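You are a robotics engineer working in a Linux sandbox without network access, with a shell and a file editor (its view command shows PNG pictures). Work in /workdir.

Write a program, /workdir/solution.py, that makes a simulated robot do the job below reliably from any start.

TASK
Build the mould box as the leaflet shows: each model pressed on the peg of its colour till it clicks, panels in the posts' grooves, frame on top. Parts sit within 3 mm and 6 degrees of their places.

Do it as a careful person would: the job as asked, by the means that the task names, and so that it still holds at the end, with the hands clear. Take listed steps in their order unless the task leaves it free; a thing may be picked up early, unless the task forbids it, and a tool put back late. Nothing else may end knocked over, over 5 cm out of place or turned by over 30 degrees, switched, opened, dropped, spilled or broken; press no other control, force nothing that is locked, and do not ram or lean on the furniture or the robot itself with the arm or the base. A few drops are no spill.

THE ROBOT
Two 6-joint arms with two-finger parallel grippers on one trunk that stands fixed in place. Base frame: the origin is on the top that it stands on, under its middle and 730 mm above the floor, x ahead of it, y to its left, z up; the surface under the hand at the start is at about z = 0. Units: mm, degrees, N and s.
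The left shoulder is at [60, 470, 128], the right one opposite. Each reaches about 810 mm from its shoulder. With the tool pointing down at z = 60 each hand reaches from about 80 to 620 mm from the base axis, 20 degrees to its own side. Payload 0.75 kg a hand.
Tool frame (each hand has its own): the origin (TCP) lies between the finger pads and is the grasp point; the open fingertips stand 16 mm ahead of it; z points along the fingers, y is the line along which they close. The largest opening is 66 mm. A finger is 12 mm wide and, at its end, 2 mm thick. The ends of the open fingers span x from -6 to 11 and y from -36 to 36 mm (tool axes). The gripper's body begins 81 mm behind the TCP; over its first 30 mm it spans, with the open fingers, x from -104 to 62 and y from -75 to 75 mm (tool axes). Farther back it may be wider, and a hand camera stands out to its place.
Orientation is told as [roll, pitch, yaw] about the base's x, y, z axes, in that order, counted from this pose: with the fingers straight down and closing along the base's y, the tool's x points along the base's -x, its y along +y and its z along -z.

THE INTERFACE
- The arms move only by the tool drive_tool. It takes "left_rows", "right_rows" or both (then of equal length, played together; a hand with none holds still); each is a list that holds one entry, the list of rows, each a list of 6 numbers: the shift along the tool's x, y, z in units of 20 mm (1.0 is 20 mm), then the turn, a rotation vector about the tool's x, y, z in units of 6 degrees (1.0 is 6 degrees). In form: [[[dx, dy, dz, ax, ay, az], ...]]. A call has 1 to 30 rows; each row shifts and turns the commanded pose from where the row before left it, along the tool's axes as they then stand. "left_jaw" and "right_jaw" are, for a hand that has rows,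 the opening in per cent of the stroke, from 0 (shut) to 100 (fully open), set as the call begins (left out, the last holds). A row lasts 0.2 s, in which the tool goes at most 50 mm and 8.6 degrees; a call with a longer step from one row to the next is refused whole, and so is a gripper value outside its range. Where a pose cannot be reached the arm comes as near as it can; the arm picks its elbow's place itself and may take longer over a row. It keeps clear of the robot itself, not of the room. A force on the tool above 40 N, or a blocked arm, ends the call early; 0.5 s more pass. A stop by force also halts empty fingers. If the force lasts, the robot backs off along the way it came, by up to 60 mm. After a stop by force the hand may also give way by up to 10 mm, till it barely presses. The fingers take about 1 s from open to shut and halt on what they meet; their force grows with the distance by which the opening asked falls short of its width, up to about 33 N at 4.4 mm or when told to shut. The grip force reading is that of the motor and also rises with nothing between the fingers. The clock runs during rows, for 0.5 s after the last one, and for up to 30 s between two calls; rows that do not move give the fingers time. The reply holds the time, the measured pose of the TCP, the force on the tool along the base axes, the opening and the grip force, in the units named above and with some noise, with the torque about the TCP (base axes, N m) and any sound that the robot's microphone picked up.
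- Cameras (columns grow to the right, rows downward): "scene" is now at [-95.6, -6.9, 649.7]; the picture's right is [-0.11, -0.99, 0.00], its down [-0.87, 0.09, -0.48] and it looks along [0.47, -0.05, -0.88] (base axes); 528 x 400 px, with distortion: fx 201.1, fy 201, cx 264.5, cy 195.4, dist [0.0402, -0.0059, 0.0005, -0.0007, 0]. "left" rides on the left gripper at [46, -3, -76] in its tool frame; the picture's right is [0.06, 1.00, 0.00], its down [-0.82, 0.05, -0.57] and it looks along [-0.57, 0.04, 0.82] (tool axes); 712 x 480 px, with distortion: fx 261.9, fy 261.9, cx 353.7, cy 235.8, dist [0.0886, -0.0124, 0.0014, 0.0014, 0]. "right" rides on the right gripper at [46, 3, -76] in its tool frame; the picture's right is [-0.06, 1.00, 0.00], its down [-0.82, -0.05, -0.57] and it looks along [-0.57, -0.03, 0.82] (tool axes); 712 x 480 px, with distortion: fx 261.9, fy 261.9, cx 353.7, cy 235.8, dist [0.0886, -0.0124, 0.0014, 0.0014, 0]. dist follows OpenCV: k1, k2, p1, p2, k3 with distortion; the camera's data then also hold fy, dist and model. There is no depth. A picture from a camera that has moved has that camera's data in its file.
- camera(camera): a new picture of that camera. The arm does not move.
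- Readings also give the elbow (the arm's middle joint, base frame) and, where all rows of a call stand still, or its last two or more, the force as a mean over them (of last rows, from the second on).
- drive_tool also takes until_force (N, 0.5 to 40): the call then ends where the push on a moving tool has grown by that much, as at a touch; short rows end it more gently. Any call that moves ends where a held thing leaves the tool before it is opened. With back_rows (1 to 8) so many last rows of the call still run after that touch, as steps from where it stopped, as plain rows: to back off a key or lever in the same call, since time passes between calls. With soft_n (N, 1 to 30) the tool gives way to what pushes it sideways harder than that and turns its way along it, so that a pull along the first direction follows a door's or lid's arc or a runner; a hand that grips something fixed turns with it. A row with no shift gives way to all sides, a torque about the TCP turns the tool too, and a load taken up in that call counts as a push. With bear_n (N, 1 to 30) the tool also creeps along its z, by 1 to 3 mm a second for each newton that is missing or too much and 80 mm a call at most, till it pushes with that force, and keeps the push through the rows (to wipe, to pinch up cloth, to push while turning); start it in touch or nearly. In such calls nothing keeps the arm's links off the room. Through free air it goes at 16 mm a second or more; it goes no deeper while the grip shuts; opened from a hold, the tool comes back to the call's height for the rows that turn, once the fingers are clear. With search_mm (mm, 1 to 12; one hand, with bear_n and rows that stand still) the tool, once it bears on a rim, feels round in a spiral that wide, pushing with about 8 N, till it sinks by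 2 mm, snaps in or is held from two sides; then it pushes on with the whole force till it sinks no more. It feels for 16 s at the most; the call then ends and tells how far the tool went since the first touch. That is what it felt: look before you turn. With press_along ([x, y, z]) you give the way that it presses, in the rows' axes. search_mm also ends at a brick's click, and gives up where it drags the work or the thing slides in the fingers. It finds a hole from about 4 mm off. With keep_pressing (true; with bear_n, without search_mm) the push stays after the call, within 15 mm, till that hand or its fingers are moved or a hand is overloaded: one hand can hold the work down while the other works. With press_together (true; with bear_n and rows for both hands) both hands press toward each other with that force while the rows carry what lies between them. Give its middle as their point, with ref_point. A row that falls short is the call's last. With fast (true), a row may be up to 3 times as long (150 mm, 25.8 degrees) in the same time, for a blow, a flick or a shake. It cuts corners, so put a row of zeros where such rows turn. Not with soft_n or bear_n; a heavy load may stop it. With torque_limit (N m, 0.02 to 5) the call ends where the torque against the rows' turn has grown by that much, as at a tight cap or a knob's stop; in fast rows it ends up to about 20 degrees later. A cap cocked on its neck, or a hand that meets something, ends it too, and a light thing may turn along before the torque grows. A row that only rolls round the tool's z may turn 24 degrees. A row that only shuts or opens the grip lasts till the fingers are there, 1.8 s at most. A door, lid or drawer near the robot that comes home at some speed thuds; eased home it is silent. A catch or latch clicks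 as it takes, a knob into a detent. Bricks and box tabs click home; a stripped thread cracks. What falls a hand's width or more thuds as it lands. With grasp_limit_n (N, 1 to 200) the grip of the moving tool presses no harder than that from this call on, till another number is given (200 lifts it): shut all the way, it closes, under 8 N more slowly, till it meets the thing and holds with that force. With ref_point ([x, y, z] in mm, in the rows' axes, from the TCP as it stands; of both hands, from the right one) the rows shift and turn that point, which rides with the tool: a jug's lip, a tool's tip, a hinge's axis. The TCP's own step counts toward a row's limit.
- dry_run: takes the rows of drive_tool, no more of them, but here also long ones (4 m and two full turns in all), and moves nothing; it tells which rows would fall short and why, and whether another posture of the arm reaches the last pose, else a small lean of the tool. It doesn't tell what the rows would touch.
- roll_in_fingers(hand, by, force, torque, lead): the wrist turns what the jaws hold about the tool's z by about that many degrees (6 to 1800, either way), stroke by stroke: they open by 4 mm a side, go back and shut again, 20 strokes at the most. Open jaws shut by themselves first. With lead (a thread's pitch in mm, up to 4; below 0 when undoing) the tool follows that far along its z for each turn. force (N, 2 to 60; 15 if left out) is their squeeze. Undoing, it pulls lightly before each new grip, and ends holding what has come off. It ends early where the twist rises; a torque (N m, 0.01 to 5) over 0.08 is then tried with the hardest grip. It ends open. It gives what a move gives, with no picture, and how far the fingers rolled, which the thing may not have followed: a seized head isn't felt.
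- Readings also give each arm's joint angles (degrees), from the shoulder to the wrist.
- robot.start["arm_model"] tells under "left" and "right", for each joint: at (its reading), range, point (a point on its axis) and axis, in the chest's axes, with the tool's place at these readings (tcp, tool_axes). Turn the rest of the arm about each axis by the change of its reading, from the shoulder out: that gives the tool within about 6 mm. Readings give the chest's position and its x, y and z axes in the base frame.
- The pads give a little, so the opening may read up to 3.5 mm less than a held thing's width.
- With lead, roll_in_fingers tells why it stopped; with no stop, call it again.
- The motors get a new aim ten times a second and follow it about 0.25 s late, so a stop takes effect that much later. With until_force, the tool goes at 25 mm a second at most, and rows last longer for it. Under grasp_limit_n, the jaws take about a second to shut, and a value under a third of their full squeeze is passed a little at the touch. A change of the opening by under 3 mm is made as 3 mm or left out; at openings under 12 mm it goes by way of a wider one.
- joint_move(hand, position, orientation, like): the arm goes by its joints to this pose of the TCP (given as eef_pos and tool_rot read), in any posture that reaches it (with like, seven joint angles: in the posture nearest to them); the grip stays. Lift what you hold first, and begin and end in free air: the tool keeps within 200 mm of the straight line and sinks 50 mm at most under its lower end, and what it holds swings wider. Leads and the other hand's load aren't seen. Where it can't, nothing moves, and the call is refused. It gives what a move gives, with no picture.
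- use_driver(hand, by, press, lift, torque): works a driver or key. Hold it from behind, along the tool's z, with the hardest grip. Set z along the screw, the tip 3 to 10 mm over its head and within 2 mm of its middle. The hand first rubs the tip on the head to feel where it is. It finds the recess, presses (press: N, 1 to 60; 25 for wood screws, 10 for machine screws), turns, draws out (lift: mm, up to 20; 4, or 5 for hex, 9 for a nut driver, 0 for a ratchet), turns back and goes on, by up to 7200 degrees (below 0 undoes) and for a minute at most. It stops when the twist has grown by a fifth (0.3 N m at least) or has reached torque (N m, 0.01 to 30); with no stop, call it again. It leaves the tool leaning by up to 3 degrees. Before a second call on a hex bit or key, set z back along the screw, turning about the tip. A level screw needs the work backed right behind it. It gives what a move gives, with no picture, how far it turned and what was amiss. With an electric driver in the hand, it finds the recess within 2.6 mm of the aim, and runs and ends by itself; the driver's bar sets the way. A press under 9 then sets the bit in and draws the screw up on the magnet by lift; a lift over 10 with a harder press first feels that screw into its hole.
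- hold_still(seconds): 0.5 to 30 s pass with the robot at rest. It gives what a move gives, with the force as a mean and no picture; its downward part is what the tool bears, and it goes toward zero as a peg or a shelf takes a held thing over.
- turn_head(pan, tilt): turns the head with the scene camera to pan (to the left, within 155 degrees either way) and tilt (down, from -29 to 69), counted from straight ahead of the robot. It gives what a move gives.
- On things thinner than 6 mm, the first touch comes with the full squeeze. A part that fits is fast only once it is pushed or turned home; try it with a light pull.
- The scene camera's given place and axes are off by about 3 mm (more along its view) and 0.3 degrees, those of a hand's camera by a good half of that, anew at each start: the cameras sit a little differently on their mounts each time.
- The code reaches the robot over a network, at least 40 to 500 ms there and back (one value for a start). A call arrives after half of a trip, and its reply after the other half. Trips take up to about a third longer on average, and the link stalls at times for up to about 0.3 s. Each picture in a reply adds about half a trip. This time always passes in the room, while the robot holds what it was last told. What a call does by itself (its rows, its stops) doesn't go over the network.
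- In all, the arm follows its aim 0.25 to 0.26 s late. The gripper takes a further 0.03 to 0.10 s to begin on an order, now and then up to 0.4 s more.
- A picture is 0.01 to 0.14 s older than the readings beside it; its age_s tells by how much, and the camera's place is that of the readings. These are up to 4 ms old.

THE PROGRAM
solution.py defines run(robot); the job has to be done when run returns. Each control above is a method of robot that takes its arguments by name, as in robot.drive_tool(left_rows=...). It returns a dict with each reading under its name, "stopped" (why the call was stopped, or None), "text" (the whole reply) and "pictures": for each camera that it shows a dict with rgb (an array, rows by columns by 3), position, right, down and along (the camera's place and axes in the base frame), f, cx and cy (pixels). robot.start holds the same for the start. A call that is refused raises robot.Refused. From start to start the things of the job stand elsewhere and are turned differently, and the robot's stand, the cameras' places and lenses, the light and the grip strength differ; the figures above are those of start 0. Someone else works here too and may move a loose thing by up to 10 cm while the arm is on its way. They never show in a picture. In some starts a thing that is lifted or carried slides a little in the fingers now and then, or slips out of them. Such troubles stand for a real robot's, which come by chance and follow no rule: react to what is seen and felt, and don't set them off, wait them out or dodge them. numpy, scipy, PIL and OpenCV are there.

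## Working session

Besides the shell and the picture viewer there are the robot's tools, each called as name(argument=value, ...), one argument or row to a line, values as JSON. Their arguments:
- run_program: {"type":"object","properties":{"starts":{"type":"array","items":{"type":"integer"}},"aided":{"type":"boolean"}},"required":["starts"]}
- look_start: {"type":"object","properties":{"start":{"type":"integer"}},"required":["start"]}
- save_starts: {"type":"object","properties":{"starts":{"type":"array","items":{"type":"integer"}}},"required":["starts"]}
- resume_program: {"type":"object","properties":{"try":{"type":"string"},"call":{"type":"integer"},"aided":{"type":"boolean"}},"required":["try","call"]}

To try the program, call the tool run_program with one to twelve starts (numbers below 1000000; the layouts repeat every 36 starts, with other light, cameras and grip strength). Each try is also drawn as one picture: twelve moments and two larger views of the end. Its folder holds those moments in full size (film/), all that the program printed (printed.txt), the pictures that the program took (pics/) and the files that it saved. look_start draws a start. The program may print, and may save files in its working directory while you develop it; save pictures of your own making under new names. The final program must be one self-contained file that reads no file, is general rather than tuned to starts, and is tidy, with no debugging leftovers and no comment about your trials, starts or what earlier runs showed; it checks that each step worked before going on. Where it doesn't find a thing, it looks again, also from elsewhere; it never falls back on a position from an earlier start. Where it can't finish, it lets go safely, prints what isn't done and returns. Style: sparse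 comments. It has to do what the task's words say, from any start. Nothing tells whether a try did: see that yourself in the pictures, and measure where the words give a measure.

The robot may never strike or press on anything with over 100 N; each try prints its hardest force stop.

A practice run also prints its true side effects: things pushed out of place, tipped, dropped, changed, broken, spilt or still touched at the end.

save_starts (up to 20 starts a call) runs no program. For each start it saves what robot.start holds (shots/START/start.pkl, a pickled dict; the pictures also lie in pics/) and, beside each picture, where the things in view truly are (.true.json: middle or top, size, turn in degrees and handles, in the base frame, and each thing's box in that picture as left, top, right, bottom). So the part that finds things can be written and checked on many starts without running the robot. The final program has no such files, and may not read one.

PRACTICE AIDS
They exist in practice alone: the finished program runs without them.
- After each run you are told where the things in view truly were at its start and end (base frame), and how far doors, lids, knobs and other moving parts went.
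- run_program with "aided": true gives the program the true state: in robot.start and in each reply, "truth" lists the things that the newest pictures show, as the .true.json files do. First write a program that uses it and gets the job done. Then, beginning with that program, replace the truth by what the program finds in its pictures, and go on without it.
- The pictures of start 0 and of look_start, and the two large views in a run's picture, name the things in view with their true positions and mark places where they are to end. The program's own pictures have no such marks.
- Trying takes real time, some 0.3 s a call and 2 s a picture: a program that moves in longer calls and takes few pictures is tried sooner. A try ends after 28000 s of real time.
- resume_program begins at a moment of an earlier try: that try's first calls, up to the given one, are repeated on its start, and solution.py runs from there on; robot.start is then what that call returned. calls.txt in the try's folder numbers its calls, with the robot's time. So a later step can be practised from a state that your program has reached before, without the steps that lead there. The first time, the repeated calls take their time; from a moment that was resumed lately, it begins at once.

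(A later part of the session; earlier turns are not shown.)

run_program(
  starts=[1,6,13,2],
  aided=true,
)

```text
start 1: the program did not end by itself; ended at 1211 s after 442 calls; force stops 0; side effects: mould wall is still touched; picture: runs/017_start1/film.png
truly, at the start (base frame, mm): mould base middle [334.0, -52.0, 12.0], turned -141.0 degrees; corner post middle [122.0, -23.0, 36.0], turned 98.0 degrees; corner post middle [281.0, 340.0, 36.0], turned -9.0 degrees; corner post middle [256.0, 284.0, 36.0], turned 139.0 degrees; corner post middle [65.0, 132.0, 36.0], turned 153.0 degrees; short side panel middle [350.0, 207.0, 34.0], turned -111.0 degrees; short side panel middle [383.0, 194.0, 34.0], turned -111.0 degrees; long side panel middle [417.0, 181.0, 34.0], turned -111.0 degrees; long side panel middle [450.0, 168.0, 34.0], turned -111.0 degrees; tie frame middle [402.0, -263.0, 6.0], turned -3.0 degrees; model buoy middle [121.0, -225.0, 13.0], turned -64.0 degrees; model cask middle [315.0, -435.0, 11.0], turned -6.0 degrees; model capstan middle [428.0, -371.0, 12.0], turned 53.0 degrees; slotted block middle [400.0, 188.0, 11.0], turned -111.0 degrees; mould box leaflet middle [614.0, 15.0, 133.0], turned -92.0 degrees; silicone tub middle [650.0, -370.0, 65.0], turned -90.0 degrees
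truly, at the end (base frame, mm): mould base middle [327.0, -64.0, 12.0], turned -145.0 degrees; corner post middle [413.0, -65.0, 42.0], turned -54.0 degrees; corner post middle [241.0, -64.0, 42.0], turned 125.0 degrees; corner post middle [299.0, -146.0, 42.0], turned -145.0 degrees; short side panel middle [350.0, 207.0, 34.0], turned -112.0 degrees; short side panel middle [384.0, 194.0, 34.0], turned -112.0 degrees; long side panel middle [298.0, -24.0, 42.0], turned -145.0 degrees; long side panel middle [451.0, 167.0, 34.0], turned -112.0 degrees; tie frame middle [402.0, -263.0, 6.0], turned -3.0 degrees; model buoy middle [358.0, -42.0, 36.0], turned -32.0 degrees; model cask middle [327.0, -64.0, 34.0], turned -112.0 degrees; slotted block middle [401.0, 187.0, 11.0], turned -112.0 degrees; mould box leaflet middle [614.0, 15.0, 133.0], turned -92.0 degrees; silicone tub middle [650.0, -470.0, 65.0], turned -90.0 degrees; silicone tub middle [650.0, -370.0, 65.0], turned -90.0 degrees
the buoy won't enter its seat
the buoy won't enter its seat
the buoy won't enter its seat
WATCHDOG

start 6: the program did not end by itself; ended at 1220 s after 461 calls; force stops 0; side effects: mould wall is still touched; picture: runs/017_start6/film.png
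truly, at the start (base frame, mm): mould base middle [332.0, -46.0, 12.0], turned -19.0 degrees; corner post middle [16.0, 213.0, 36.0], turned -69.0 degrees; corner post middle [434.0, 265.0, 36.0], turned -69.0 degrees; corner post middle [188.0, 203.0, 36.0], turned 58.0 degrees; corner post middle [209.0, 263.0, 36.0], turned 79.0 degrees; short side panel middle [265.0, 211.0, 34.0], turned -88.0 degrees; short side panel middle [301.0, 212.0, 34.0], turned -88.0 degrees; long side panel middle [337.0, 214.0, 34.0], turned -88.0 degrees; long side panel middle [373.0, 215.0, 34.0], turned -88.0 degrees; tie frame middle [321.0, -298.0, 6.0], turned 137.0 degrees; model buoy middle [99.0, -211.0, 13.0], turned 19.0 degrees; model cask middle [23.0, -193.0, 11.0], turned -172.0 degrees; model capstan middle [138.0, -132.0, 12.0], turned -84.0 degrees; slotted block middle [319.0, 213.0, 11.0], turned -88.0 degrees; mould box leaflet middle [565.0, -4.0, 133.0], turned -91.0 degrees; silicone tub middle [600.0, -320.0, 65.0], turned -90.0 degrees
truly, at the end (base frame, mm): mould base middle [330.0, -39.0, 12.0], turned -20.0 degrees; corner post middle [413.0, -15.0, 42.0], turned -20.0 degrees; corner post middle [281.0, 32.0, 42.0], turned 70.0 degrees; corner post middle [378.0, -111.0, 42.0], turned -20.0 degrees; corner post middle [247.0, -62.0, 42.0], turned 160.0 degrees; short side panel middle [396.0, -60.0, 94.0], turned 70.0 degrees; short side panel middle [264.0, -14.0, 42.0], turned -110.0 degrees; long side panel middle [313.0, -86.0, 42.0], turned 159.0 degrees; long side panel middle [347.0, 9.0, 42.0], turned -20.0 degrees; tie frame middle [321.0, -298.0, 6.0], turned 137.0 degrees; model buoy middle [294.0, -26.0, 36.0], turned 150.0 degrees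; model cask middle [330.0, -39.0, 34.0], turned 149.0 degrees; model capstan middle [366.0, -51.0, 34.0], turned -87.0 degrees; mould box leaflet middle [565.0, -4.0, 133.0], turned -91.0 degrees; lamp mast middle [285.0, 540.0, 27.0], turned -90.0 degrees; anchor windlass middle [365.0, 535.0, 12.0], turned -104.0 degrees
the post has moved
the base isn't where it was
out of the left arm's reach
WATCHDOG

start 13: the program ran to its end; ended at 620 s after 203 calls; force stops 0; side effects: mould buoy is still touched; picture: runs/017_start13/film.png
truly, at the start (base frame, mm): mould base middle [201.0, 39.0, 12.0], turned -117.0 degrees; corner post middle [399.0, 7.0, 36.0], turned 124.0 degrees; corner post middle [442.0, 251.0, 36.0], turned -162.0 degrees; corner post middle [394.0, 349.0, 36.0], turned -43.0 degrees; corner post middle [427.0, 155.0, 36.0], turned 50.0 degrees; short side panel middle [270.0, 228.0, 34.0], turned -83.0 degrees; short side panel middle [306.0, 233.0, 34.0], turned -83.0 degrees; long side panel middle [341.0, 237.0, 34.0], turned -83.0 degrees; long side panel middle [377.0, 241.0, 34.0], turned -83.0 degrees; tie frame middle [275.0, -210.0, 6.0], turned 92.0 degrees; model buoy middle [139.0, -243.0, 13.0], turned -154.0 degrees; model cask middle [414.0, -251.0, 11.0], turned 155.0 degrees; model capstan middle [88.0, -309.0, 12.0], turned -12.0 degrees; slotted block middle [323.0, 235.0, 11.0], turned -83.0 degrees; mould box leaflet middle [578.0, -19.0, 133.0], turned -94.0 degrees; model paint pot middle [662.0, 356.0, 24.0], turned -78.0 degrees
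truly, at the end (base frame, mm): mould base middle [200.0, 39.0, 12.0], turned -116.0 degrees; corner post middle [399.0, 7.0, 36.0], turned 124.0 degrees; corner post middle [442.0, 251.0, 36.0], turned -162.0 degrees; corner post middle [394.0, 349.0, 36.0], turned -43.0 degrees; corner post middle [427.0, 155.0, 36.0], turned 50.0 degrees; short side panel middle [270.0, 228.0, 34.0], turned -83.0 degrees; short side panel middle [306.0, 233.0, 34.0], turned -83.0 degrees; long side panel middle [341.0, 237.0, 34.0], turned -83.0 degrees; long side panel middle [377.0, 241.0, 34.0], turned -83.0 degrees; tie frame middle [275.0, -210.0, 6.0], turned 92.0 degrees; model buoy middle [217.0, 73.0, 38.0], turned -104.0 degrees; model cask middle [200.0, 39.0, 34.0], turned -53.0 degrees; model capstan middle [88.0, -309.0, 12.0], turned -12.0 degrees; slotted block middle [323.0, 235.0, 11.0], turned -83.0 degrees; lamp mast middle [335.0, 540.0, 27.0], turned -90.0 degrees; wheelhouse roof middle [245.0, 525.0, 9.0], turned -100.0 degrees
the cask won't enter its seat
the cask won't enter its seat
out of the right arm's reach
out of the right arm's reach
stopped early
calls 203 sim 619.8 real 686 cpu 53

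start 2: the program ran to its end; ended at 799 s after 238 calls; force stops 0; side effects: mould buoy is still touched; picture: runs/017_start2/film.png
truly, at the start (base frame, mm): mould base middle [319.0, -39.0, 12.0], turned 21.0 degrees; corner post middle [121.0, -42.0, 36.0], turned 79.0 degrees; corner post middle [274.0, 249.0, 36.0], turned 79.0 degrees; corner post middle [159.0, 326.0, 36.0], turned 146.0 degrees; corner post middle [509.0, 257.0, 36.0], turned 18.0 degrees; short side panel middle [326.0, 154.0, 34.0], turned -76.0 degrees; short side panel middle [361.0, 162.0, 34.0], turned -76.0 degrees; long side panel middle [396.0, 170.0, 34.0], turned -76.0 degrees; long side panel middle [431.0, 179.0, 34.0], turned -76.0 degrees; tie frame middle [373.0, -381.0, 6.0], turned -130.0 degrees; model buoy middle [149.0, -314.0, 13.0], turned 145.0 degrees; model cask middle [151.0, -246.0, 11.0], turned -113.0 degrees; model capstan middle [203.0, -374.0, 12.0], turned 154.0 degrees; slotted block middle [379.0, 166.0, 11.0], turned -76.0 degrees; mould box leaflet middle [606.0, -3.0, 133.0], turned -86.0 degrees; silicone tub middle [650.0, -370.0, 65.0], turned -90.0 degrees
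truly, at the end (base frame, mm): mould base middle [315.0, -43.0, 12.0], turned 22.0 degrees; corner post middle [121.0, -42.0, 36.0], turned 79.0 degrees; corner post middle [274.0, 249.0, 36.0], turned 79.0 degrees; corner post middle [159.0, 326.0, 36.0], turned 146.0 degrees; corner post middle [509.0, 257.0, 36.0], turned 18.0 degrees; short side panel middle [326.0, 154.0, 34.0], turned -76.0 degrees; short side panel middle [361.0, 162.0, 34.0], turned -76.0 degrees; long side panel middle [396.0, 170.0, 34.0], turned -76.0 degrees; long side panel middle [431.0, 179.0, 34.0], turned -76.0 degrees; tie frame middle [373.0, -381.0, 6.0], turned -130.0 degrees; model buoy middle [279.0, -59.0, 45.0], turned 12.0 degrees; model cask middle [315.0, -43.0, 34.0], turned -154.0 degrees; model capstan middle [203.0, -374.0, 12.0], turned 154.0 degrees; lamp mast middle [335.0, 490.0, 27.0], turned -90.0 degrees; tug funnel middle [320.0, 565.0, 20.0], turned -90.0 degrees; wheelhouse roof middle [245.0, 475.0, 9.0], turned -100.0 degrees
the buoy won't enter its seat
the buoy won't enter its seat
the buoy won't enter its seat
the buoy won't enter its seat
stopped early
calls 238 sim 798.6 real 929 cpu 77
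```

```bash
cd /workdir; cat > dev/lg.sh <<'E'
#!/bin/bash
# lg.sh RUN [from [to]] : brief log
awk -v a=${2:-42} -v b=${3:-99999} '$1>=a && $1<=b' /workdir/runs/$1/log.txt | grep -v '   \. ' | grep -v 'fit [0-9]* base' | grep -v ' spots ' | sed -e 's/  */ /g' -e 's/\[ /[/g' -e 's/ False//' | cut -c1-${W:-130}
E
chmod +x dev/lg.sh; dev/lg.sh 017_start6 | cut -d' ' -f2,4- 
```

```text
44 fit 19 cask 0.83 254 [3.77 -194.14 8.5 ]
44 plan cask 1.29 1 0 [332.13 -43.39 16.19] lean 34.17 45.00
47 fit 20 cask 0.77 314 [5.16 -194.39 9.49]
50 gripped 22.30 24.20 [0.17 0.41 -0.55 -0.74 0.17 -0.23]
53 fit 21 held cask 0.73 306 [-14.86 0.07 25.52] [-0.43 0.18 1.09 0.16 -2.62 0.17]
53 line up [4.29 1.5 16.48 1.83 1.75 -0.48]
55 fit 23 held cask 0.74 307 [-14.76 0.08 25.39] [0.11 0.04 -0.13 0.05 -0. 0.06]
55 line up [-0.19 0.52 1.73 0.2 0.03 -1.15]
55 == cask
56 rubbed 1.20 -0.50 [0.02 3.88 8.33 0.83 0.07 -0.1 ] [1.4 3. 0. ]
57 rubbed 1.80 -0.30 [0.06 1.86 7.3 0.36 1.74 0.11] [2.2 6. 1.7]
58 rubbed 2.40 0.46 [-0.77 0.53 6.54 1.56 2.15 -1.48] [-3. -11.8 0. ]
59 rubbed 1.60 1.45 [-1.01 0.41 5.55 1.18 2.55 -0.67] [-3.5 -8.8 0. ]
60 rubbed 2.00 4.97 [-0.65 0.36 2.03 1.25 2.2 -0.13] [-3.1 -8.6 -1.6]
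61 lowered [-0.13 0.38 1.78 -0.33 -0.11 2.63] [-1.8 -0.2 3. ]
62 fit 25 held cask 0.75 306 [-14.93 0.07 25.4 ] [0.04 0.09 0.14 0.13 -0.48 0.15]
62 seen [-0.95 0.39 1.5 0.2 0.11 2.53]
63 bear 5 [-0.17 0.4 1.43 -0.02 0.18 2.81] [0.2 0. 6.1]
64 bear 10 [0.29 0.05 0. -0.29 0.26 3.36] [0.3 3.4 10. ] True
66 fit 27 held cask 0.74 290 [-15.27 0.17 24.98] [0.41 -0.23 0.04 -0.44 -1.71 -0.51]
66 seen [-0.69 0.07 0.07 0.08 2.13 3.4 ]
69 fit 30 seated cask 0.76 274 [329.2 -42.84 20.52] [-0.34 -0.11 4.33 -1.53 -1.85 0.03]
69 == buoy
72 fit 31 buoy 0.81 362 [79.25 -215.78 12.91]
72 plan buoy 2.12 1 0 [293.41 -30.96 16. ] lean 45.04 45.00
75 fit 32 buoy 0.77 457 [80.81 -215.42 13.82]
81 gripped 23.60 25.60 [-0.09 0.46 -0.5 -0.69 0.82 0.23]
85 fit 33 held buoy 0.66 511 [-8.39 0.23 20.22] [0.26 0.27 -0.12 0.08 0.05 0.09]
85 line up [-1.76 1.06 17.99 0.28 -0.23 0.23]
89 fit 35 held buoy 0.66 510 [-8.44 0.25 20.3 ] [-0.04 -0. 0.09 -0.04 -0.03 -0.04]
89 line up [-0.31 0.56 0.11 -0.05 -0.05 -0.19]
89 == buoy
90 rubbed 1.20 3.28 [-0.74 0.82 3.72 0.19 0.15 0.67] [-1.2 -7.2 -0.1]
91 rubbed 1.80 3.82 [-0.54 0.75 3.18 0.4 0.43 0.48] [-0.9 2.2 4.5]
92 lowered [0.36 -0.07 3.27 0.29 0.08 1.12] [-2.4 -4.5 5.6]
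93 fit 37 held buoy 0.63 511 [-8.41 0.26 20.25] [0.02 0.02 -0.05 0.01 0.04 0.01]
93 seen [-0.3 0.64 3.23 0.23 0.12 1.17]
94 bear 5 [0.31 -0.04 3.35 0.16 -0.02 1.31] [-1.6 4. 9. ]
95 bear 10 [0.38 0.02 3.15 0.03 0.02 1.53] [-2.6 3.1 15.4]
96 bear 15 [0.17 -0.05 2.27 -0.15 -0.09 2.09] [-3.1 -2.8 17.1] True
98 fit 39 held buoy 0.70 514 [-8.32 0.32 20.18] [0.12 -0.03 -0.06 -0.18 -0.07 -0.19]
98 seen [-0.42 0.27 2.16 -0.35 0.2 2.06]
101 fit 42 seated buoy 0.64 457 [292.54 -30.1 20.18] [-0.89 0.57 3.74 0.25 -0.1 -0. ]
101 == capstan
104 fit 43 capstan 0.87 423 [132.98 -112.74 13.15]
104 plan capstan 3.23 1 0 [365.69 -54.24 16. ] lean 48.01 45.00
106 fit 44 capstan 0.83 481 [133.25 -111.83 12.56]
112 gripped 22.60 24.00 [0.27 -0.67 -0.23 -0.73 1.31 0.03]
116 fit 45 held capstan 0.73 550 [-8.12 0.04 17.61] [-0.95 0.08 0.23 0.09 -1.69 0.1 ]
116 line up [-1.59 0.2 19.12 -1.37 -0.21 -0.04]
121 fit 47 held capstan 0.72 549 [-8.14 0.04 17.65] [-0.01 0. 0.04 0.03 -0.01 0.03]
121 line up [-1.3 1.31 0.68 -2.38 -0.38 0.44]
125 fit 49 held capstan 0.75 550 [-8.1 0.08 17.65] [0.01 0.02 -0.01 -0.06 0.08 -0.07]
125 line up [-0.08 0.61 0.13 -2.79 -0.7 0.18]
125 == capstan
126 rubbed 1.20 0.42 [-0.48 1.67 6.58 -1.92 -0.31 -1.85] [0.3 -1.2 0.1]
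127 rubbed 1.80 0.24 [0.34 3.11 6.76 -2.45 -0.63 -2.17] [4.5 4.7 -0.6]
129 rubbed 2.40 1.43 [-0.08 1.37 5.57 -3.32 -0.7 -2.03] [-2. -0.3 -1.2]
130 rubbed 1.60 3.36 [-0.6 0.78 3.64 -4.4 -0.75 -2.44] [1.6 -0.2 -1. ]
131 rubbed 2.00 3.32 [-0.35 1.44 3.68 -3.75 -0.47 -3.43] [-1.2 -1.4 -0.1]
133 fit 51 held capstan 0.69 582 [-8.91 0.1 16.26] [1.41 0.03 -0.19 0.02 -7.47 0.03]
133 line up [-1.14 0.73 1.03 -10.84 -1.67 -3.44]
138 fit 53 held capstan 0.69 582 [-8.85 0.14 16.35] [0. 0.02 0.05 -0.04 0.22 -0.06]
138 line up [-0.15 0.99 1.78 -4.53 -0.78 -5.81]
143 fit 55 held capstan 0.69 582 [-8.83 0.13 16.33] [0.01 -0.01 -0.02 0. 0.02 0.01]
143 line up [-0.36 -0.12 1.17 -5.27 -0.64 -5.79]
143 == capstan
144 rubbed 1.20 -0.50 [1.62 2.9 8.59 -4.04 1.92 -11.12] [3.4 2.8 -0.8]
145 rubbed 1.80 0.77 [0.18 0.69 6.23 -5. -0.08 -8.99] [-1.7 -1.1 -0.4]
147 rubbed 2.40 1.15 [0.48 1.96 5.85 -5.48 -0.66 -9.18] [1.8 2.1 -0.2]
148 rubbed 1.60 1.47 [-0.14 1.93 5.53 -6.1 -0.66 -9.04] [-0.8 0.2 -1.3]
149 rubbed 2.00 1.26 [1.38 1.9 5.74 -6.59 -0.79 -9.35] [2.4 1.9 -0.4]
151 fit 57 held capstan 0.60 595 [-7.69 0.05 15.33] [1.48 0.07 -0.82 0.28 -1.17 0.46]
151 line up [1.68 3.03 1.75 -7.6 -0.52 -9.26]
156 fit 59 held capstan 0.61 594 [-7.71 0.05 15.33] [-0. 0. 0. -0. -0.07 -0. ]
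156 line up [-0.5 0.32 0.69 -4.06 -0.43 -4.43]
156 == capstan
157 rubbed 1.20 0.56 [0.62 1.38 6.44 -3.67 1.88 -8.96] [-3.6 -0.8 -0.5]
158 rubbed 1.80 2.08 [-0.22 1.56 4.92 -4.13 -0.73 -6.98] [1.9 -0.8 0.1]
159 rubbed 2.40 3.35 [-0.41 0.82 3.65 -4.8 -0.2 -7.59] [0.9 1.6 -3.6]
160 rubbed 1.60 4.64 [-0.02 0.65 2.36 -5.49 -0.24 -8.09] [1.3 -1.1 0. ]
161 lowered [0.64 0.8 2.66 -5.02 -0.54 -7.86] [-3.4 -4.5 1.6]
162 fit 61 held capstan 0.71 616 [-8.53 -0. 14.98] [-0.1 -0.05 0.04 -0.01 -2.73 -0. ]
162 seen [0.13 0.63 2.28 -7.61 -1.22 -7.82]
163 bear 5 [0.47 0.2 1.73 -7.85 -0.75 -8.14] [0.4 -1.7 5.1]
164 bear 10 [0.64 -0.46 0.59 -8.02 -0.92 -8.75] [0.6 -1.6 11.4]
165 bear 15 [0.5 -1.19 -0.8 -8.31 -1.32 -9.33] [2.8 4.7 10.1] True
167 fit 63 held capstan 0.74 577 [-8.07 0.1 16.03] [-1.4 0.09 0.14 -0.02 6.87 -0.06]
167 seen [0.15 0.15 -1.51 -1.38 -0.71 -9.38]
170 fit 66 seated capstan 0.76 407 [366.35 -54.76 14.49] [0.17 0.01 -1.68 -0.78 -0.74 -0. ]
170 == post
173 fit 67 post 0.67 537 [433.5 267.43 -0.66]
173 plan post 0.00 -1 3 [279.2 26.45 6. ] lean 0.29 0.00
175 fit 68 post 0.75 677 [433.63 267.1 -0.91]
181 gripped 21.10 22 [-0.9 -0.77 -0.15 -0.81 -0.56 -0.06]
185 fit 69 held post 0.68 852 [3.26 -0.03 58.69] [-1.18 0.52 0.61 0.59 0.47 0.67]
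185 line up [-2.18 1.24 16.93 -0.53 -0.47 -0.24]
188 fit 71 held post 0.66 864 [4.3 0.07 58.58] [0.12 -0.02 -0.06 -0.13 0.9 -0.17]
188 line up [-0.07 -2.1 1.84 -0.56 0.1 0.38]
190 fit 73 held post 0.71 848 [3.37 -0.02 58.73] [-0.15 0.01 0.1 0.09 -0.76 0.03]
190 line up [0.43 1.37 -0.19 0.66 -0.29 0.05]
190 == post
191 rubbed 1.20 -0.50 [2.27 -3.89 11.31 -0.64 -0.62 0.08] [0.4 0. -0.1]
192 rubbed 1.80 1.47 [0.3 -0.23 8.53 -0.02 -0.3 0.07] [-2.7 5.5 -2.9]
193 rubbed 2.40 3.20 [0.33 0.2 6.8 -0.11 -0.22 0.09] [-4.1 7.2 -2.9]
194 rubbed 1.60 3.98 [0.41 -0.02 6.02 -0.2 -0.27 -0.14] [1.3 -3.3 3.7]
195 lowered [-0.05 0.25 -1.72 0.27 -0.03 -0.01] [-3.7 4.8 -1.1]
196 fit 75 held post 0.69 785 [3.59 -0.06 58.75] [0. -0.04 0.03 0.01 0.2 0.25]
196 seen [0.57 0.09 -1.79 0.06 0.02 -0.28]
197 bear 5 [-0.13 -0.04 -1.69 -0.04 -0.14 -0.25] [-3.2 6.7 0.9]
199 fit 77 held post 0.67 791 [3.66 0.09 58.6 ] [0.11 0.02 -0.15 -0.14 -0.03 -0.29]
199 seen [0.3 -0.33 -1.77 -0.1 0.02 -0.01]
202 fit 80 seated post 0.71 631 [282.47 25.9 5.32] [0.27 -0.15 -1.88 -0.7 -0. 0.04]
202 == post
205 fit 81 post 0.70 438 [209.44 265.11 -0.25]
205 plan post 0.09 -1 0 [250.19 -68.68 6. ] lean 0.03 0.00
207 fit 82 post 0.69 547 [209.42 264.82 -0.96]
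211 gripped 21.10 22 [0.57 -0.42 -0.11 -0.43 0.37 -0.02]
214 fit 83 held post 0.74 600 [1.1 0.14 58.6 ] [-0.83 0.49 0.49 0.35 0.37 0.03]
214 line up [0.62 -0.64 15.96 -0.37 -0.19 -0.14]
216 fit 85 held post 0.74 600 [1.18 0.11 58.49] [0.07 -0. -0.12 0.03 0.01 0.11]
216 line up [0.36 -0.28 2.34 -0.22 -0.02 -0.32]
216 == post
217 rubbed 1.20 2.04 [0.04 -0.21 7.96 -0.12 -0.06 -0.28] [-3.6 9. -2.9]
218 rubbed 1.80 1.98 [0.3 -0.57 8.02 -0.28 -0.12 -0.16] [2. -4.3 3.2]
219 rubbed 2.40 -0.50 [1.07 -0.71 16.32 -0.81 -0.31 -0.09] [-4.3 13.1 -1.3]
220 rubbed 1.60 0.81 [-1.38 -1.06 9.19 -0.86 -0.12 -0.25] [-0.8 -0.6 -1.1]
221 rubbed 2.00 -0.10 [1.58 -0.35 10.1 -1.04 -0.62 -0.14] [3.4 -9.8 2.4]
223 fit 87 held post 0.72 601 [1.24 0.14 58.33] [0.09 -0.02 -0.15 -0.04 -0.04 0.08]
223 line up [2.72 -1.36 3.3 -1.02 -0.57 0.13]
225 fit 89 held post 0.74 606 [1.2 0.07 58.47] [-0.07 0. 0.14 0.07 0.04 0.08]
225 line up [0.2 0.82 0.94 -0.68 0. 0.02]
225 == post
226 rubbed 1.20 4.42 [-0.15 0.99 5.58 -0.75 0.25 -0.09] [-3.4 7.3 -3.5]
227 lowered [0.2 -0.14 4.13 -1.22 0.22 -0.39] [-5.5 11. -2.9]
228 fit 91 held post 0.74 552 [1.52 0.03 58.39] [0.07 0.01 -0.07 0.05 0.24 -0.13]
228 seen [0.36 0.12 5.09 -1.48 0.24 -0.17]
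229 bear 5 [-0.26 -0.38 1.02 -1.35 0.38 -0.25] [-2.9 6.6 -4.5]
231 fit 93 held post 0.72 558 [1.71 -0.07 58.69] [-0.22 -0.01 0.31 0.09 0.4 0.2 ]
231 seen [-0.07 -0.3 2.89 -1.72 0.35 -0.34]
234 fit 96 seated post 0.77 489 [250.12 -67.15 5.24] [0.05 -0.32 -1.5 -0.74 0.04 -0.13]
234 == post
238 fit 97 post 0.71 456 [16.59 215.1 -0.27]
238 plan post 0.38 -1 2 [415.1 -18.32 6. ] lean 15.00 15.00
240 fit 98 post 0.76 856 [16.97 214.31 -0.58]
246 gripped 21.10 22 [0.37 0.12 0.4 -0.11 0.09 -0.03]
250 fit 99 held post 0.67 968 [15.29 -0.01 55.65] [-0.34 0.54 -0.13 0.73 0.39 0.6 ]
250 line up [1.53 -0.47 10.82 -0.12 0.71 -0.82]
252 fit 101 held post 0.65 1051 [15.36 0.21 55.74] [-0.07 0.06 0.12 -0.25 0.14 -0.3 ]
252 line up [-0.11 -0.28 1.27 0. 0.72 0.39]
252 == post
253 rubbed 1.20 -0.50 [0.71 -0.21 11.36 0.15 0.44 -0.33] [-6.7 11. -3.1]
254 rubbed 1.80 1.23 [-0.64 -0.89 8.77 -0.1 0.59 0.74] [6.1 -8.5 1.9]
255 rubbed 2.40 1.55 [-0.06 -0.67 8.45 0.19 0.09 0.2 ] [4.1 -5.6 0.9]
256 rubbed 1.60 1.81 [0.12 -0.39 8.19 0.46 -0.14 -0.74] [-5.8 8.7 -3.4]
257 rubbed 2.00 1.08 [-0.1 -1.54 8.92 0.27 -0.28 -0.39] [-0.8 1.3 -1.3]
259 fit 103 held post 0.68 969 [15.31 0.05 55.61] [0.12 -0.05 -0.17 0.18 -0.17 0.26]
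259 line up [-0.38 -2.2 2.44 0.13 -0.47 -0.4 ]
264 fit 105 held post 0.69 969 [15.32 0. 55.66] [-0.01 0.01 0.05 0.09 0.02 0.09]
264 line up [-0.16 -0.31 -0.11 0.96 -1.59 0.26]
264 == post
265 rubbed 1.20 1.55 [-0.17 -0.82 8.45 1.08 -1.83 -0.83] [9. -13.1 6.6]
266 rubbed 1.80 5.08 [0.29 0.16 4.92 -1.06 1.45 -0.31] [4.3 -6.5 -1. ]
267 lowered [-0.25 0.05 -1.09 -0.97 1.26 -0.6 ] [5.5 -5.8 0.2]
268 fit 107 held post 0.68 941 [15.78 0.45 55.58] [0.08 -0.01 0.03 -0.57 0.39 -0.35]
268 seen [-0.11 0.61 -1.04 -0.42 1.47 -0.15]
269 bear 5 [-0.43 0.69 -1.23 -0.32 1.32 -0.2 ] [6.3 -7.3 5. ]
271 fit 109 held post 0.67 940 [15.71 0.48 55.63] [-0.03 -0.01 0.04 -0.02 -0.03 0.06]
271 seen [-0.04 0.69 -0.89 -0.29 1.27 -0.25]
274 fit 112 seated post 0.68 798 [414.33 -17.65 5.88] [-0.16 0.51 -0.36 0.5 0.32 -0.07]
274 == post
277 fit 113 post 0.65 472 [188.53 205.19 -0.13]
277 plan post 2.62 -1 1 [381.92 -112.64 6. ] lean 42.23 42.00
279 fit 114 post 0.78 963 [187.18 204.67 0.09]
279 !! TROUBLE Trouble the post has moved
279 == post
279 plan post 2.61 1 1 [381.92 -112.64 6. ] lean 42.06 42.00
284 fit 115 post 0.76 1378 [185.34 207.28 0.7 ]
290 gripped 21.10 22 [-0.54 0.5 -0.51 -2.86 -1.73 0.28]
293 fit 116 held post 0.64 1468 [39.23 -0.9 42.54] [-0.12 0.52 -0.94 1.07 1.11 -0.88]
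293 line up [0.89 -0.78 17. -0.65 1.24 -1.1 ]
295 fit 118 held post 0.65 1469 [39.14 -0.85 42.49] [0.08 0.11 -0.21 -0.06 -0.23 -0.15]
295 line up [-0.19 0. -0.18 -1.38 1.49 -0.96]
295 == post
296 rubbed 1.20 1.66 [0.73 -0.16 8.34 -0.79 1.06 -0.54] [0.6 -0.1 -1.8]
297 rubbed 1.80 4.09 [0.8 -0.45 5.91 -0.31 2.2 -0.63] [-0.4 -2.5 -2.7]
298 lowered [0.34 0.01 0.79 -0.86 1.77 -0.55] [1.1 1.4 -0.2]
299 fit 120 held post 0.63 1290 [38.94 -0.5 42.75] [-0.19 -0.25 0.24 -0.51 -0.02 0.34]
299 seen [0.08 -0.31 0.97 -0.02 1.15 -1.19]
300 bear 5 [0.75 -0.33 -0.52 -0.39 1.39 -0.06] [0.5 -1.7 2.9]
302 fit 122 held post 0.61 1276 [39.04 -0.09 42.51] [0.2 0.12 -0.34 -0.82 -0.13 -0.48]
302 seen [-0.28 -0.02 0.03 0.33 1.04 0.11]
305 fit 125 seated post 0.78 973 [380.38 -111.79 5.44] [-0.48 -0.11 -0.41 0.11 0.82 -0.87]
305 == long panel
305 plan long panel 0.00 -1 1 [344.27 4.7 16. ] lean 0.00 0.00
308 fit 126 slotted block 0.80 2656 [319.32 214.93 -0.46]
308 fit 127 long panel 0.70 730 [373.31 217.23 7.43]
312 gripped 4.00 5 [-0.32 -0.11 -0.31 1.22 0.44 -0.29]
315 fit 128 held long panel 0.83 901 [2.58 0.77 47.15] [-0.51 0.3 -1.14 -0.55 0.77 -0.03]
315 line up [-4.15 0.65 13.95 1.07 0.72 1.4 ]
317 fit 130 held long panel 0.85 866 [2.31 0.78 47.33] [-0.38 0.02 0.19 0. 0.14 -0.01]
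317 line up [0.1 0.54 -0.77 0.82 0.56 0.17]
317 == long panel
318 rubbed 1.20 4.02 [0.88 0.29 47.98 0.78 0.4 -0.01] [-4.6 7.3 -4. ]
319 lowered [0.14 -0.07 -0.25 0.31 0.01 0.06] [-1. 4. -0.8]
320 fit 132 held long panel 0.81 778 [2.33 0.48 46.15] [-2.05 -0.15 -1.04 0.18 2.52 0. ]
320 seen [0.9 -0.25 1.1 1.02 2.35 0.03]
321 bear 5 [0.03 -0.56 0.86 0.95 2.44 0.11] [2.6 -4.6 4.7]
323 fit 134 held long panel 0.78 818 [2.37 0.41 46.18] [1.5 -0.01 -0.02 0.09 -1.8 0.13]
323 seen [0.71 -0.38 1.1 0.15 0.54 -0.03]
326 fit 137 seated long panel 0.94 661 [348.85 4.4 16.4 ] [-0.06 -0.15 -0.71 0.14 0.81 -0.02]
326 == long panel
326 plan long panel 1.49 -1 0 [316.36 -90. 16. ] lean 29.94 30.00
329 fit 138 slotted block 0.64 2576 [318.57 215.68 -0.26]
329 fit 139 long panel 0.87 584 [336.49 215.55 7.55]
332 gripped 4.00 5 [-0.03 0. -0.01 -0.17 -0.38 0.03]
336 fit 140 held long panel 0.84 692 [22.37 0.35 40.6 ] [-2.52 0.04 -0.86 -0.42 2.15 0.01]
336 line up [-1.31 0.52 22.87 1.11 1.8 0.12]
340 fit 142 held long panel 0.83 693 [22.4 0.34 40.43] [-0.01 -0.03 -0.14 -0. 0.05 0.04]
340 line up [0.23 0.05 0.41 0.5 0.25 0.19]
340 == long panel
341 rubbed 1.20 0.32 [-1.61 -0.82 51.68 0.31 0.38 0.13] [2.5 -9.1 1.1]
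342 rubbed 1.80 -0.50 [0.16 -1.83 52.54 -0.42 1.99 -0.12] [1.6 -8.7 1.8]
343 rubbed 2.40 0.37 [-0.73 0.17 51.63 0.07 2.03 -0.01] [1.2 -5.2 0.9]
344 rubbed 1.60 0.71 [-0.27 -1.7 51.29 -0.41 1.74 -0.09] [2.4 -7.8 1.3]
345 rubbed 2.00 1.68 [-0.69 -0.43 50.32 -0.08 1.65 -0.01] [1.4 -3.5 -0.8]
347 fit 144 held long panel 0.83 692 [22.44 0.35 40.43] [0.09 -0. -0.03 -0.01 -0.07 0.01]
347 line up [-1.21 -0.16 1.32 -0.17 1.76 0.06]
349 fit 146 held long panel 0.81 692 [22.61 0.36 40.29] [0.18 0.02 -0.14 -0. -0.01 -0.01]
349 line up [-1.17 0.04 -0.72 0.18 0.13 0.19]
349 == long panel
350 rubbed 1.20 1.92 [0.43 -0.24 50.08 0.08 -0.51 -0.14] [1.3 -1.9 -0.7]
351 rubbed 1.80 2.97 [0.56 0.04 49.03 -0.35 1.27 -0.11] [2.1 -5.5 0.7]
352 rubbed 2.40 3.68 [0.54 -0.41 48.32 -0.5 1.27 -0.15] [-0.2 0.2 -1. ]
353 lowered [1.23 -6.59 25.57 -2.28 -1.41 -0.55] [-0.4 -4.4 16.9]
354 fit 148 held long panel 0.67 676 [23.32 -0.28 42.4 ] [2.87 -0.28 0.97 0.35 -3.03 -0.29]
354 seen [3.57 -8.29 22.3 -4.44 -4.19 -0.2 ]
355 bear 5 [1.79 -6.84 23.69 -3.56 -4.28 -0.56] [0.9 0.5 4.4]
356 bear 10 [0.7 -5.53 23.5 -3.28 -4.37 -0.48] [1.7 -7. 10.5]
357 bear 15 [-4.58 3.48 5.74 -0.98 -3.12 0. ] [0.6 0.9 0.9]
358 bear 20 [-2.99 5.89 2.57 -1. -3.12 0.56] [9.7 -20.7 12.8]
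359 bear 25 [-6.45 10.85 -5.97 -0.19 -2.62 1.14] [4.8 -8.8 12. ]
361 fit 150 held long panel 0.64 384 [14. -0.7 36.29] [-13.62 -0.23 -3.44 0.48 5.98 0.36]
361 seen [1.81 -0.31 5.75 1.45 3.07 1.58]
364 fit 153 seated long panel 0.91 484 [312.59 -83.03 15.91] [-0.01 -0.17 -0.96 -0.32 -0.33 -0.15]
364 == short panel
364 plan short panel 0.15 -1 0 [263.93 -11.93 16. ] lean 0.46 0.00
367 fit 154 slotted block 0.78 1799 [318.58 215.44 -0.46]
367 fit 155 short panel 0.82 529 [300.33 214.56 7.48]
370 gripped 4.00 5 [-0.18 0.42 -0.38 0.95 1.08 -0.1 ]
373 fit 156 held short panel 0.88 714 [2.24 0.75 47.77] [-0.05 0.27 -0.64 -0.56 0.62 0.03]
373 line up [-2.32 -0.18 17.1 -0.06 0.84 -0.21]
375 fit 158 held short panel 0.84 749 [2.21 0.66 47.44] [0.01 0. -0.33 0.1 -0.05 -0.06]
375 line up [0.08 0.4 1.81 -0.1 0.12 0.16]
375 == short panel
376 rubbed 1.20 1.38 [-0.01 0.24 50.62 -0.23 0.07 0.06] [-2.9 7.5 -3.9]
377 rubbed 1.80 4.39 [-0.26 -0.51 47.61 -0.43 0.01 -0.08] [3.3 -9.8 3.1]
378 lowered [-0.47 -0.38 0.11 0.05 0.32 -0.22] [0.6 -2.8 0.3]
379 fit 160 held short panel 0.81 667 [2.74 0.84 47.43] [1.11 0.06 -0.03 -0.14 -0.69 0.04]
379 seen [-0.65 -0.91 0.11 0.79 0.45 -0.43]
380 bear 5 [-0.7 0.02 -0.17 0.88 0.26 -0.23] [0.3 0.2 2.3]
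382 fit 162 held short panel 0.78 616 [2.62 0.86 47.72] [-0.18 0.03 0.29 0.01 0.08 0.03]
382 seen [-0.47 0.03 1.59 0.88 0.62 -0.38]
385 fit 165 seated short panel 0.88 577 [263.98 -12.88 17.41] [-0.08 -0.01 0.43 0.04 0.3 -0.33]
385 == short panel
385 plan short panel 3.03 -1 1 [395.87 -60.05 16. ] lean 29.97 30.00
388 fit 166 slotted block 0.87 1042 [317.65 215.5 0.3 ]
388 fit 167 short panel 0.82 518 [263.73 213.52 8. ]
393 gripped 4.00 5 [-0.86 0.3 -0.28 -0.14 0.84 -0.25]
396 fit 168 held short panel 0.72 779 [-17.91 0.41 43.41] [0.17 0.4 1.01 -0. -0.43 -0.03]
396 line up [-1.03 -1.37 10.11 1.06 0.21 -0.07]
400 fit 170 held short panel 0.73 773 [-17.96 0.23 43.46] [0.06 -0.02 0.09 0.17 -0.14 0.08]
400 line up [0.58 -1.41 0.4 0.79 0.24 -0.84]
400 == short panel
401 rubbed 1.20 1.64 [-0.39 -0.58 50.36 1.29 0.8 -0.15] [-5.7 5.5 -2.6]
402 rubbed 1.80 0.87 [0.69 -0.94 51.13 1.93 -0.34 0.06] [12.4 -11.6 7. ]
403 rubbed 2.40 -0.50 [0.1 -1.24 55.07 1.73 -0.72 -0.33] [3.4 -3.9 2. ]
404 rubbed 1.60 -0.50 [1.11 -0.2 53.67 1.73 -0.87 0.04] [2.9 -2.9 1.5]
405 rubbed 2.00 1.42 [-0.48 -1.22 50.58 1.67 -0.7 0. ] [7.3 -7.7 1.5]
407 fit 172 held short panel 0.73 771 [-17.62 0.22 43.56] [-0.02 -0.01 -0.05 -0. 0.48 -0. ]
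407 line up [-0.25 -2.38 -0.15 0.58 -0.56 0.38]
411 fit 174 held short panel 0.74 775 [-17.58 0.26 43.54] [0.03 0. -0.02 -0.04 0.01 -0.02]
411 line up [0.15 -0.65 -1.46 0.71 -0.29 -0.03]
411 == short panel
412 rubbed 1.20 -0.06 [0.78 -0.89 52.06 0.78 -0.51 0.08] [4.3 -4.8 1. ]
413 rubbed 1.80 -0.50 [0.17 -0.42 53.44 0.58 -0.54 -0.16] [-3.3 4.9 -2. ]
415 rubbed 2.40 -0.50 [0.93 -0.58 55.03 0.52 -0.76 0.21] [4.9 -5.5 3.1]
416 rubbed 1.60 0.93 [-0.72 -0.34 51.07 0.72 -0.84 -0.08] [-7.7 9. -2.8]
417 rubbed 2.00 1.80 [0.47 -0.62 50.2 0.36 -0.81 0.32] [-2.9 3.7 -0.4]
419 fit 176 held short panel 0.74 775 [-17.59 0.19 43.51] [0.08 0. 0. 0.07 -0.11 0.06]
419 line up [0.02 0.51 -3.63 0.46 -0.89 0.46]
419 == short panel
420 rubbed 1.20 2.87 [-1.52 0.28 49.13 0.88 -2.02 -0.01] [-6.9 8.3 -4.3]
421 rubbed 1.80 3.63 [-0.14 -1.46 48.37 0.25 -2.3 0.1 ] [11.1 -10.2 6.7]
422 lowered [5.93 0.13 15.63 -1.73 -0.65 0.75] [0.5 1.9 7.7]
423 fit 178 held short panel 0.55 772 [-17.16 0.45 41.14] [-0.28 -0.27 -2.65 -0.68 0.93 -0.04]
423 !! TROUBLE Lost the base isn't where it was
426 fit 180 leaflet 0.75 849 [467.65 4.96 0.66]
426 fit 182 slotted block 0.00 0 [0. 0. 0.]
426 fit 183 frame 0.75 510 [322.12 -293.53 0.13]
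426 world leaflet[537. 3. 137.]-1:-1 base[330. -37. 8.]-20:2 slotted block[318. 216. 11.]-88:-1 short panel[303. 471. 204.
426 == short panel
426 plan short panel 2.29 -1 1 [396.09 -60.42 16. ] lean 0.82 30.00
428 fit 184 held short panel 0.61 809 [-1.73 0.34 46.84] [0.03 -0.06 2.3 0.1 20.38 -0.15]
428 line up [-6.09 -18.08 15.22 -18.68 6.71 -0.22]
428 !! TROUBLE Trouble out of the left arm's reach
428 == short panel
428 plan short panel 5.91 -1 None [130. -80. 0.] lean 35.37 15.00
430 fit 186 held short panel 0.68 730 [-1.39 0.6 52.51] [0.22 0.19 5.66 -0.07 0.16 -0.23]
435 set down [-2.34 -3.85 6.1 -1.23 -0.47 -0.07] [-3.6 12.1 0.8]
439 fit 187 short panel 0.96 427 [134.75 -76.59 -0.16]
439 == short panel
439 plan short panel 0.87 1 1 [395.4 -59.42 16. ] lean 0.05 0.00
444 fit 188 short panel 0.85 699 [132.72 -77.27 -0.24]
450 gripped 4.00 5 [0.34 0.12 -1. 0.33 1.63 -0.07]
454 fit 189 held short panel 0.88 691 [2.41 -0.32 47.47] [0.36 0.33 -1.54 0.75 1.5 0.03]
454 line up [2.6 -2.82 14.86 -1.78 -0.13 -0.68]
457 fit 191 held short panel 0.89 690 [2.33 -0.34 47.58] [-0.02 -0.02 0.11 0. -0.08 0.02]
457 line up [0.08 0.66 -0.42 -0.92 0.46 0.06]
457 == short panel
458 rubbed 1.20 -0.50 [1.17 2.15 54.43 -0.56 0.07 0.09] [6.6 8.4 2.7]
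459 rubbed 1.80 -0.50 [0.07 1.64 52.7 -0.69 0.14 0.16] [0.4 -0.2 -0.9]
460 rubbed 2.40 -0.43 [-1.06 -1.39 52.43 -1.15 0.13 0.2 ] [-6.9 -8.5 -4.1]
```

```bash
cd /workdir && wc -l src/*.py && ls runs dev
```

```text
  130 src/a_math.py
  137 src/b_shape.py
  156 src/c_parts.py
  219 src/d_view.py
  170 src/e_plan.py
  201 src/f_arm.py
  209 src/g_job.py
  312 src/h_work.py
 1534 total
dev:
build.py
bundle.py
calfit.py
calset.pkl
calset.py
cam1.py
core.py
exp1.py
exp2.py
exp3.py
exp4.py
fake.py
fits.py
fric.py
fric2.py
fric3.py
gbase.py
ggrip.py
gmodel.py
gpost.py
grest.py
ikfit.py
j1.py
j2.py
j3.py
j4.py
j5.py
j6.py
lag1.py
lag2.py
lg.sh
lib0.py
lib1.py
m1.py
mock.py
noise.py
plans.py
plantest.py
ramp.py
scn.py
show.py
t.py
tab.py
tail.py
top.py
v0.py
watch.py

runs:
002_start1
004_start0
005_start0
006_start0
006_start16
006_start3
007_start0
007_start16
007_start3
008_start0
008_start16
008_start3
009_start0
010_start0
010_start16
010_start3
011_start1
011_start13
011_start6
012_start1
013_start1
013_start13
013_start6
014_start1
014_start13
014_start6
015_start1
015_start6
016_start6
017_start1
017_start13
017_start2
017_start6
```

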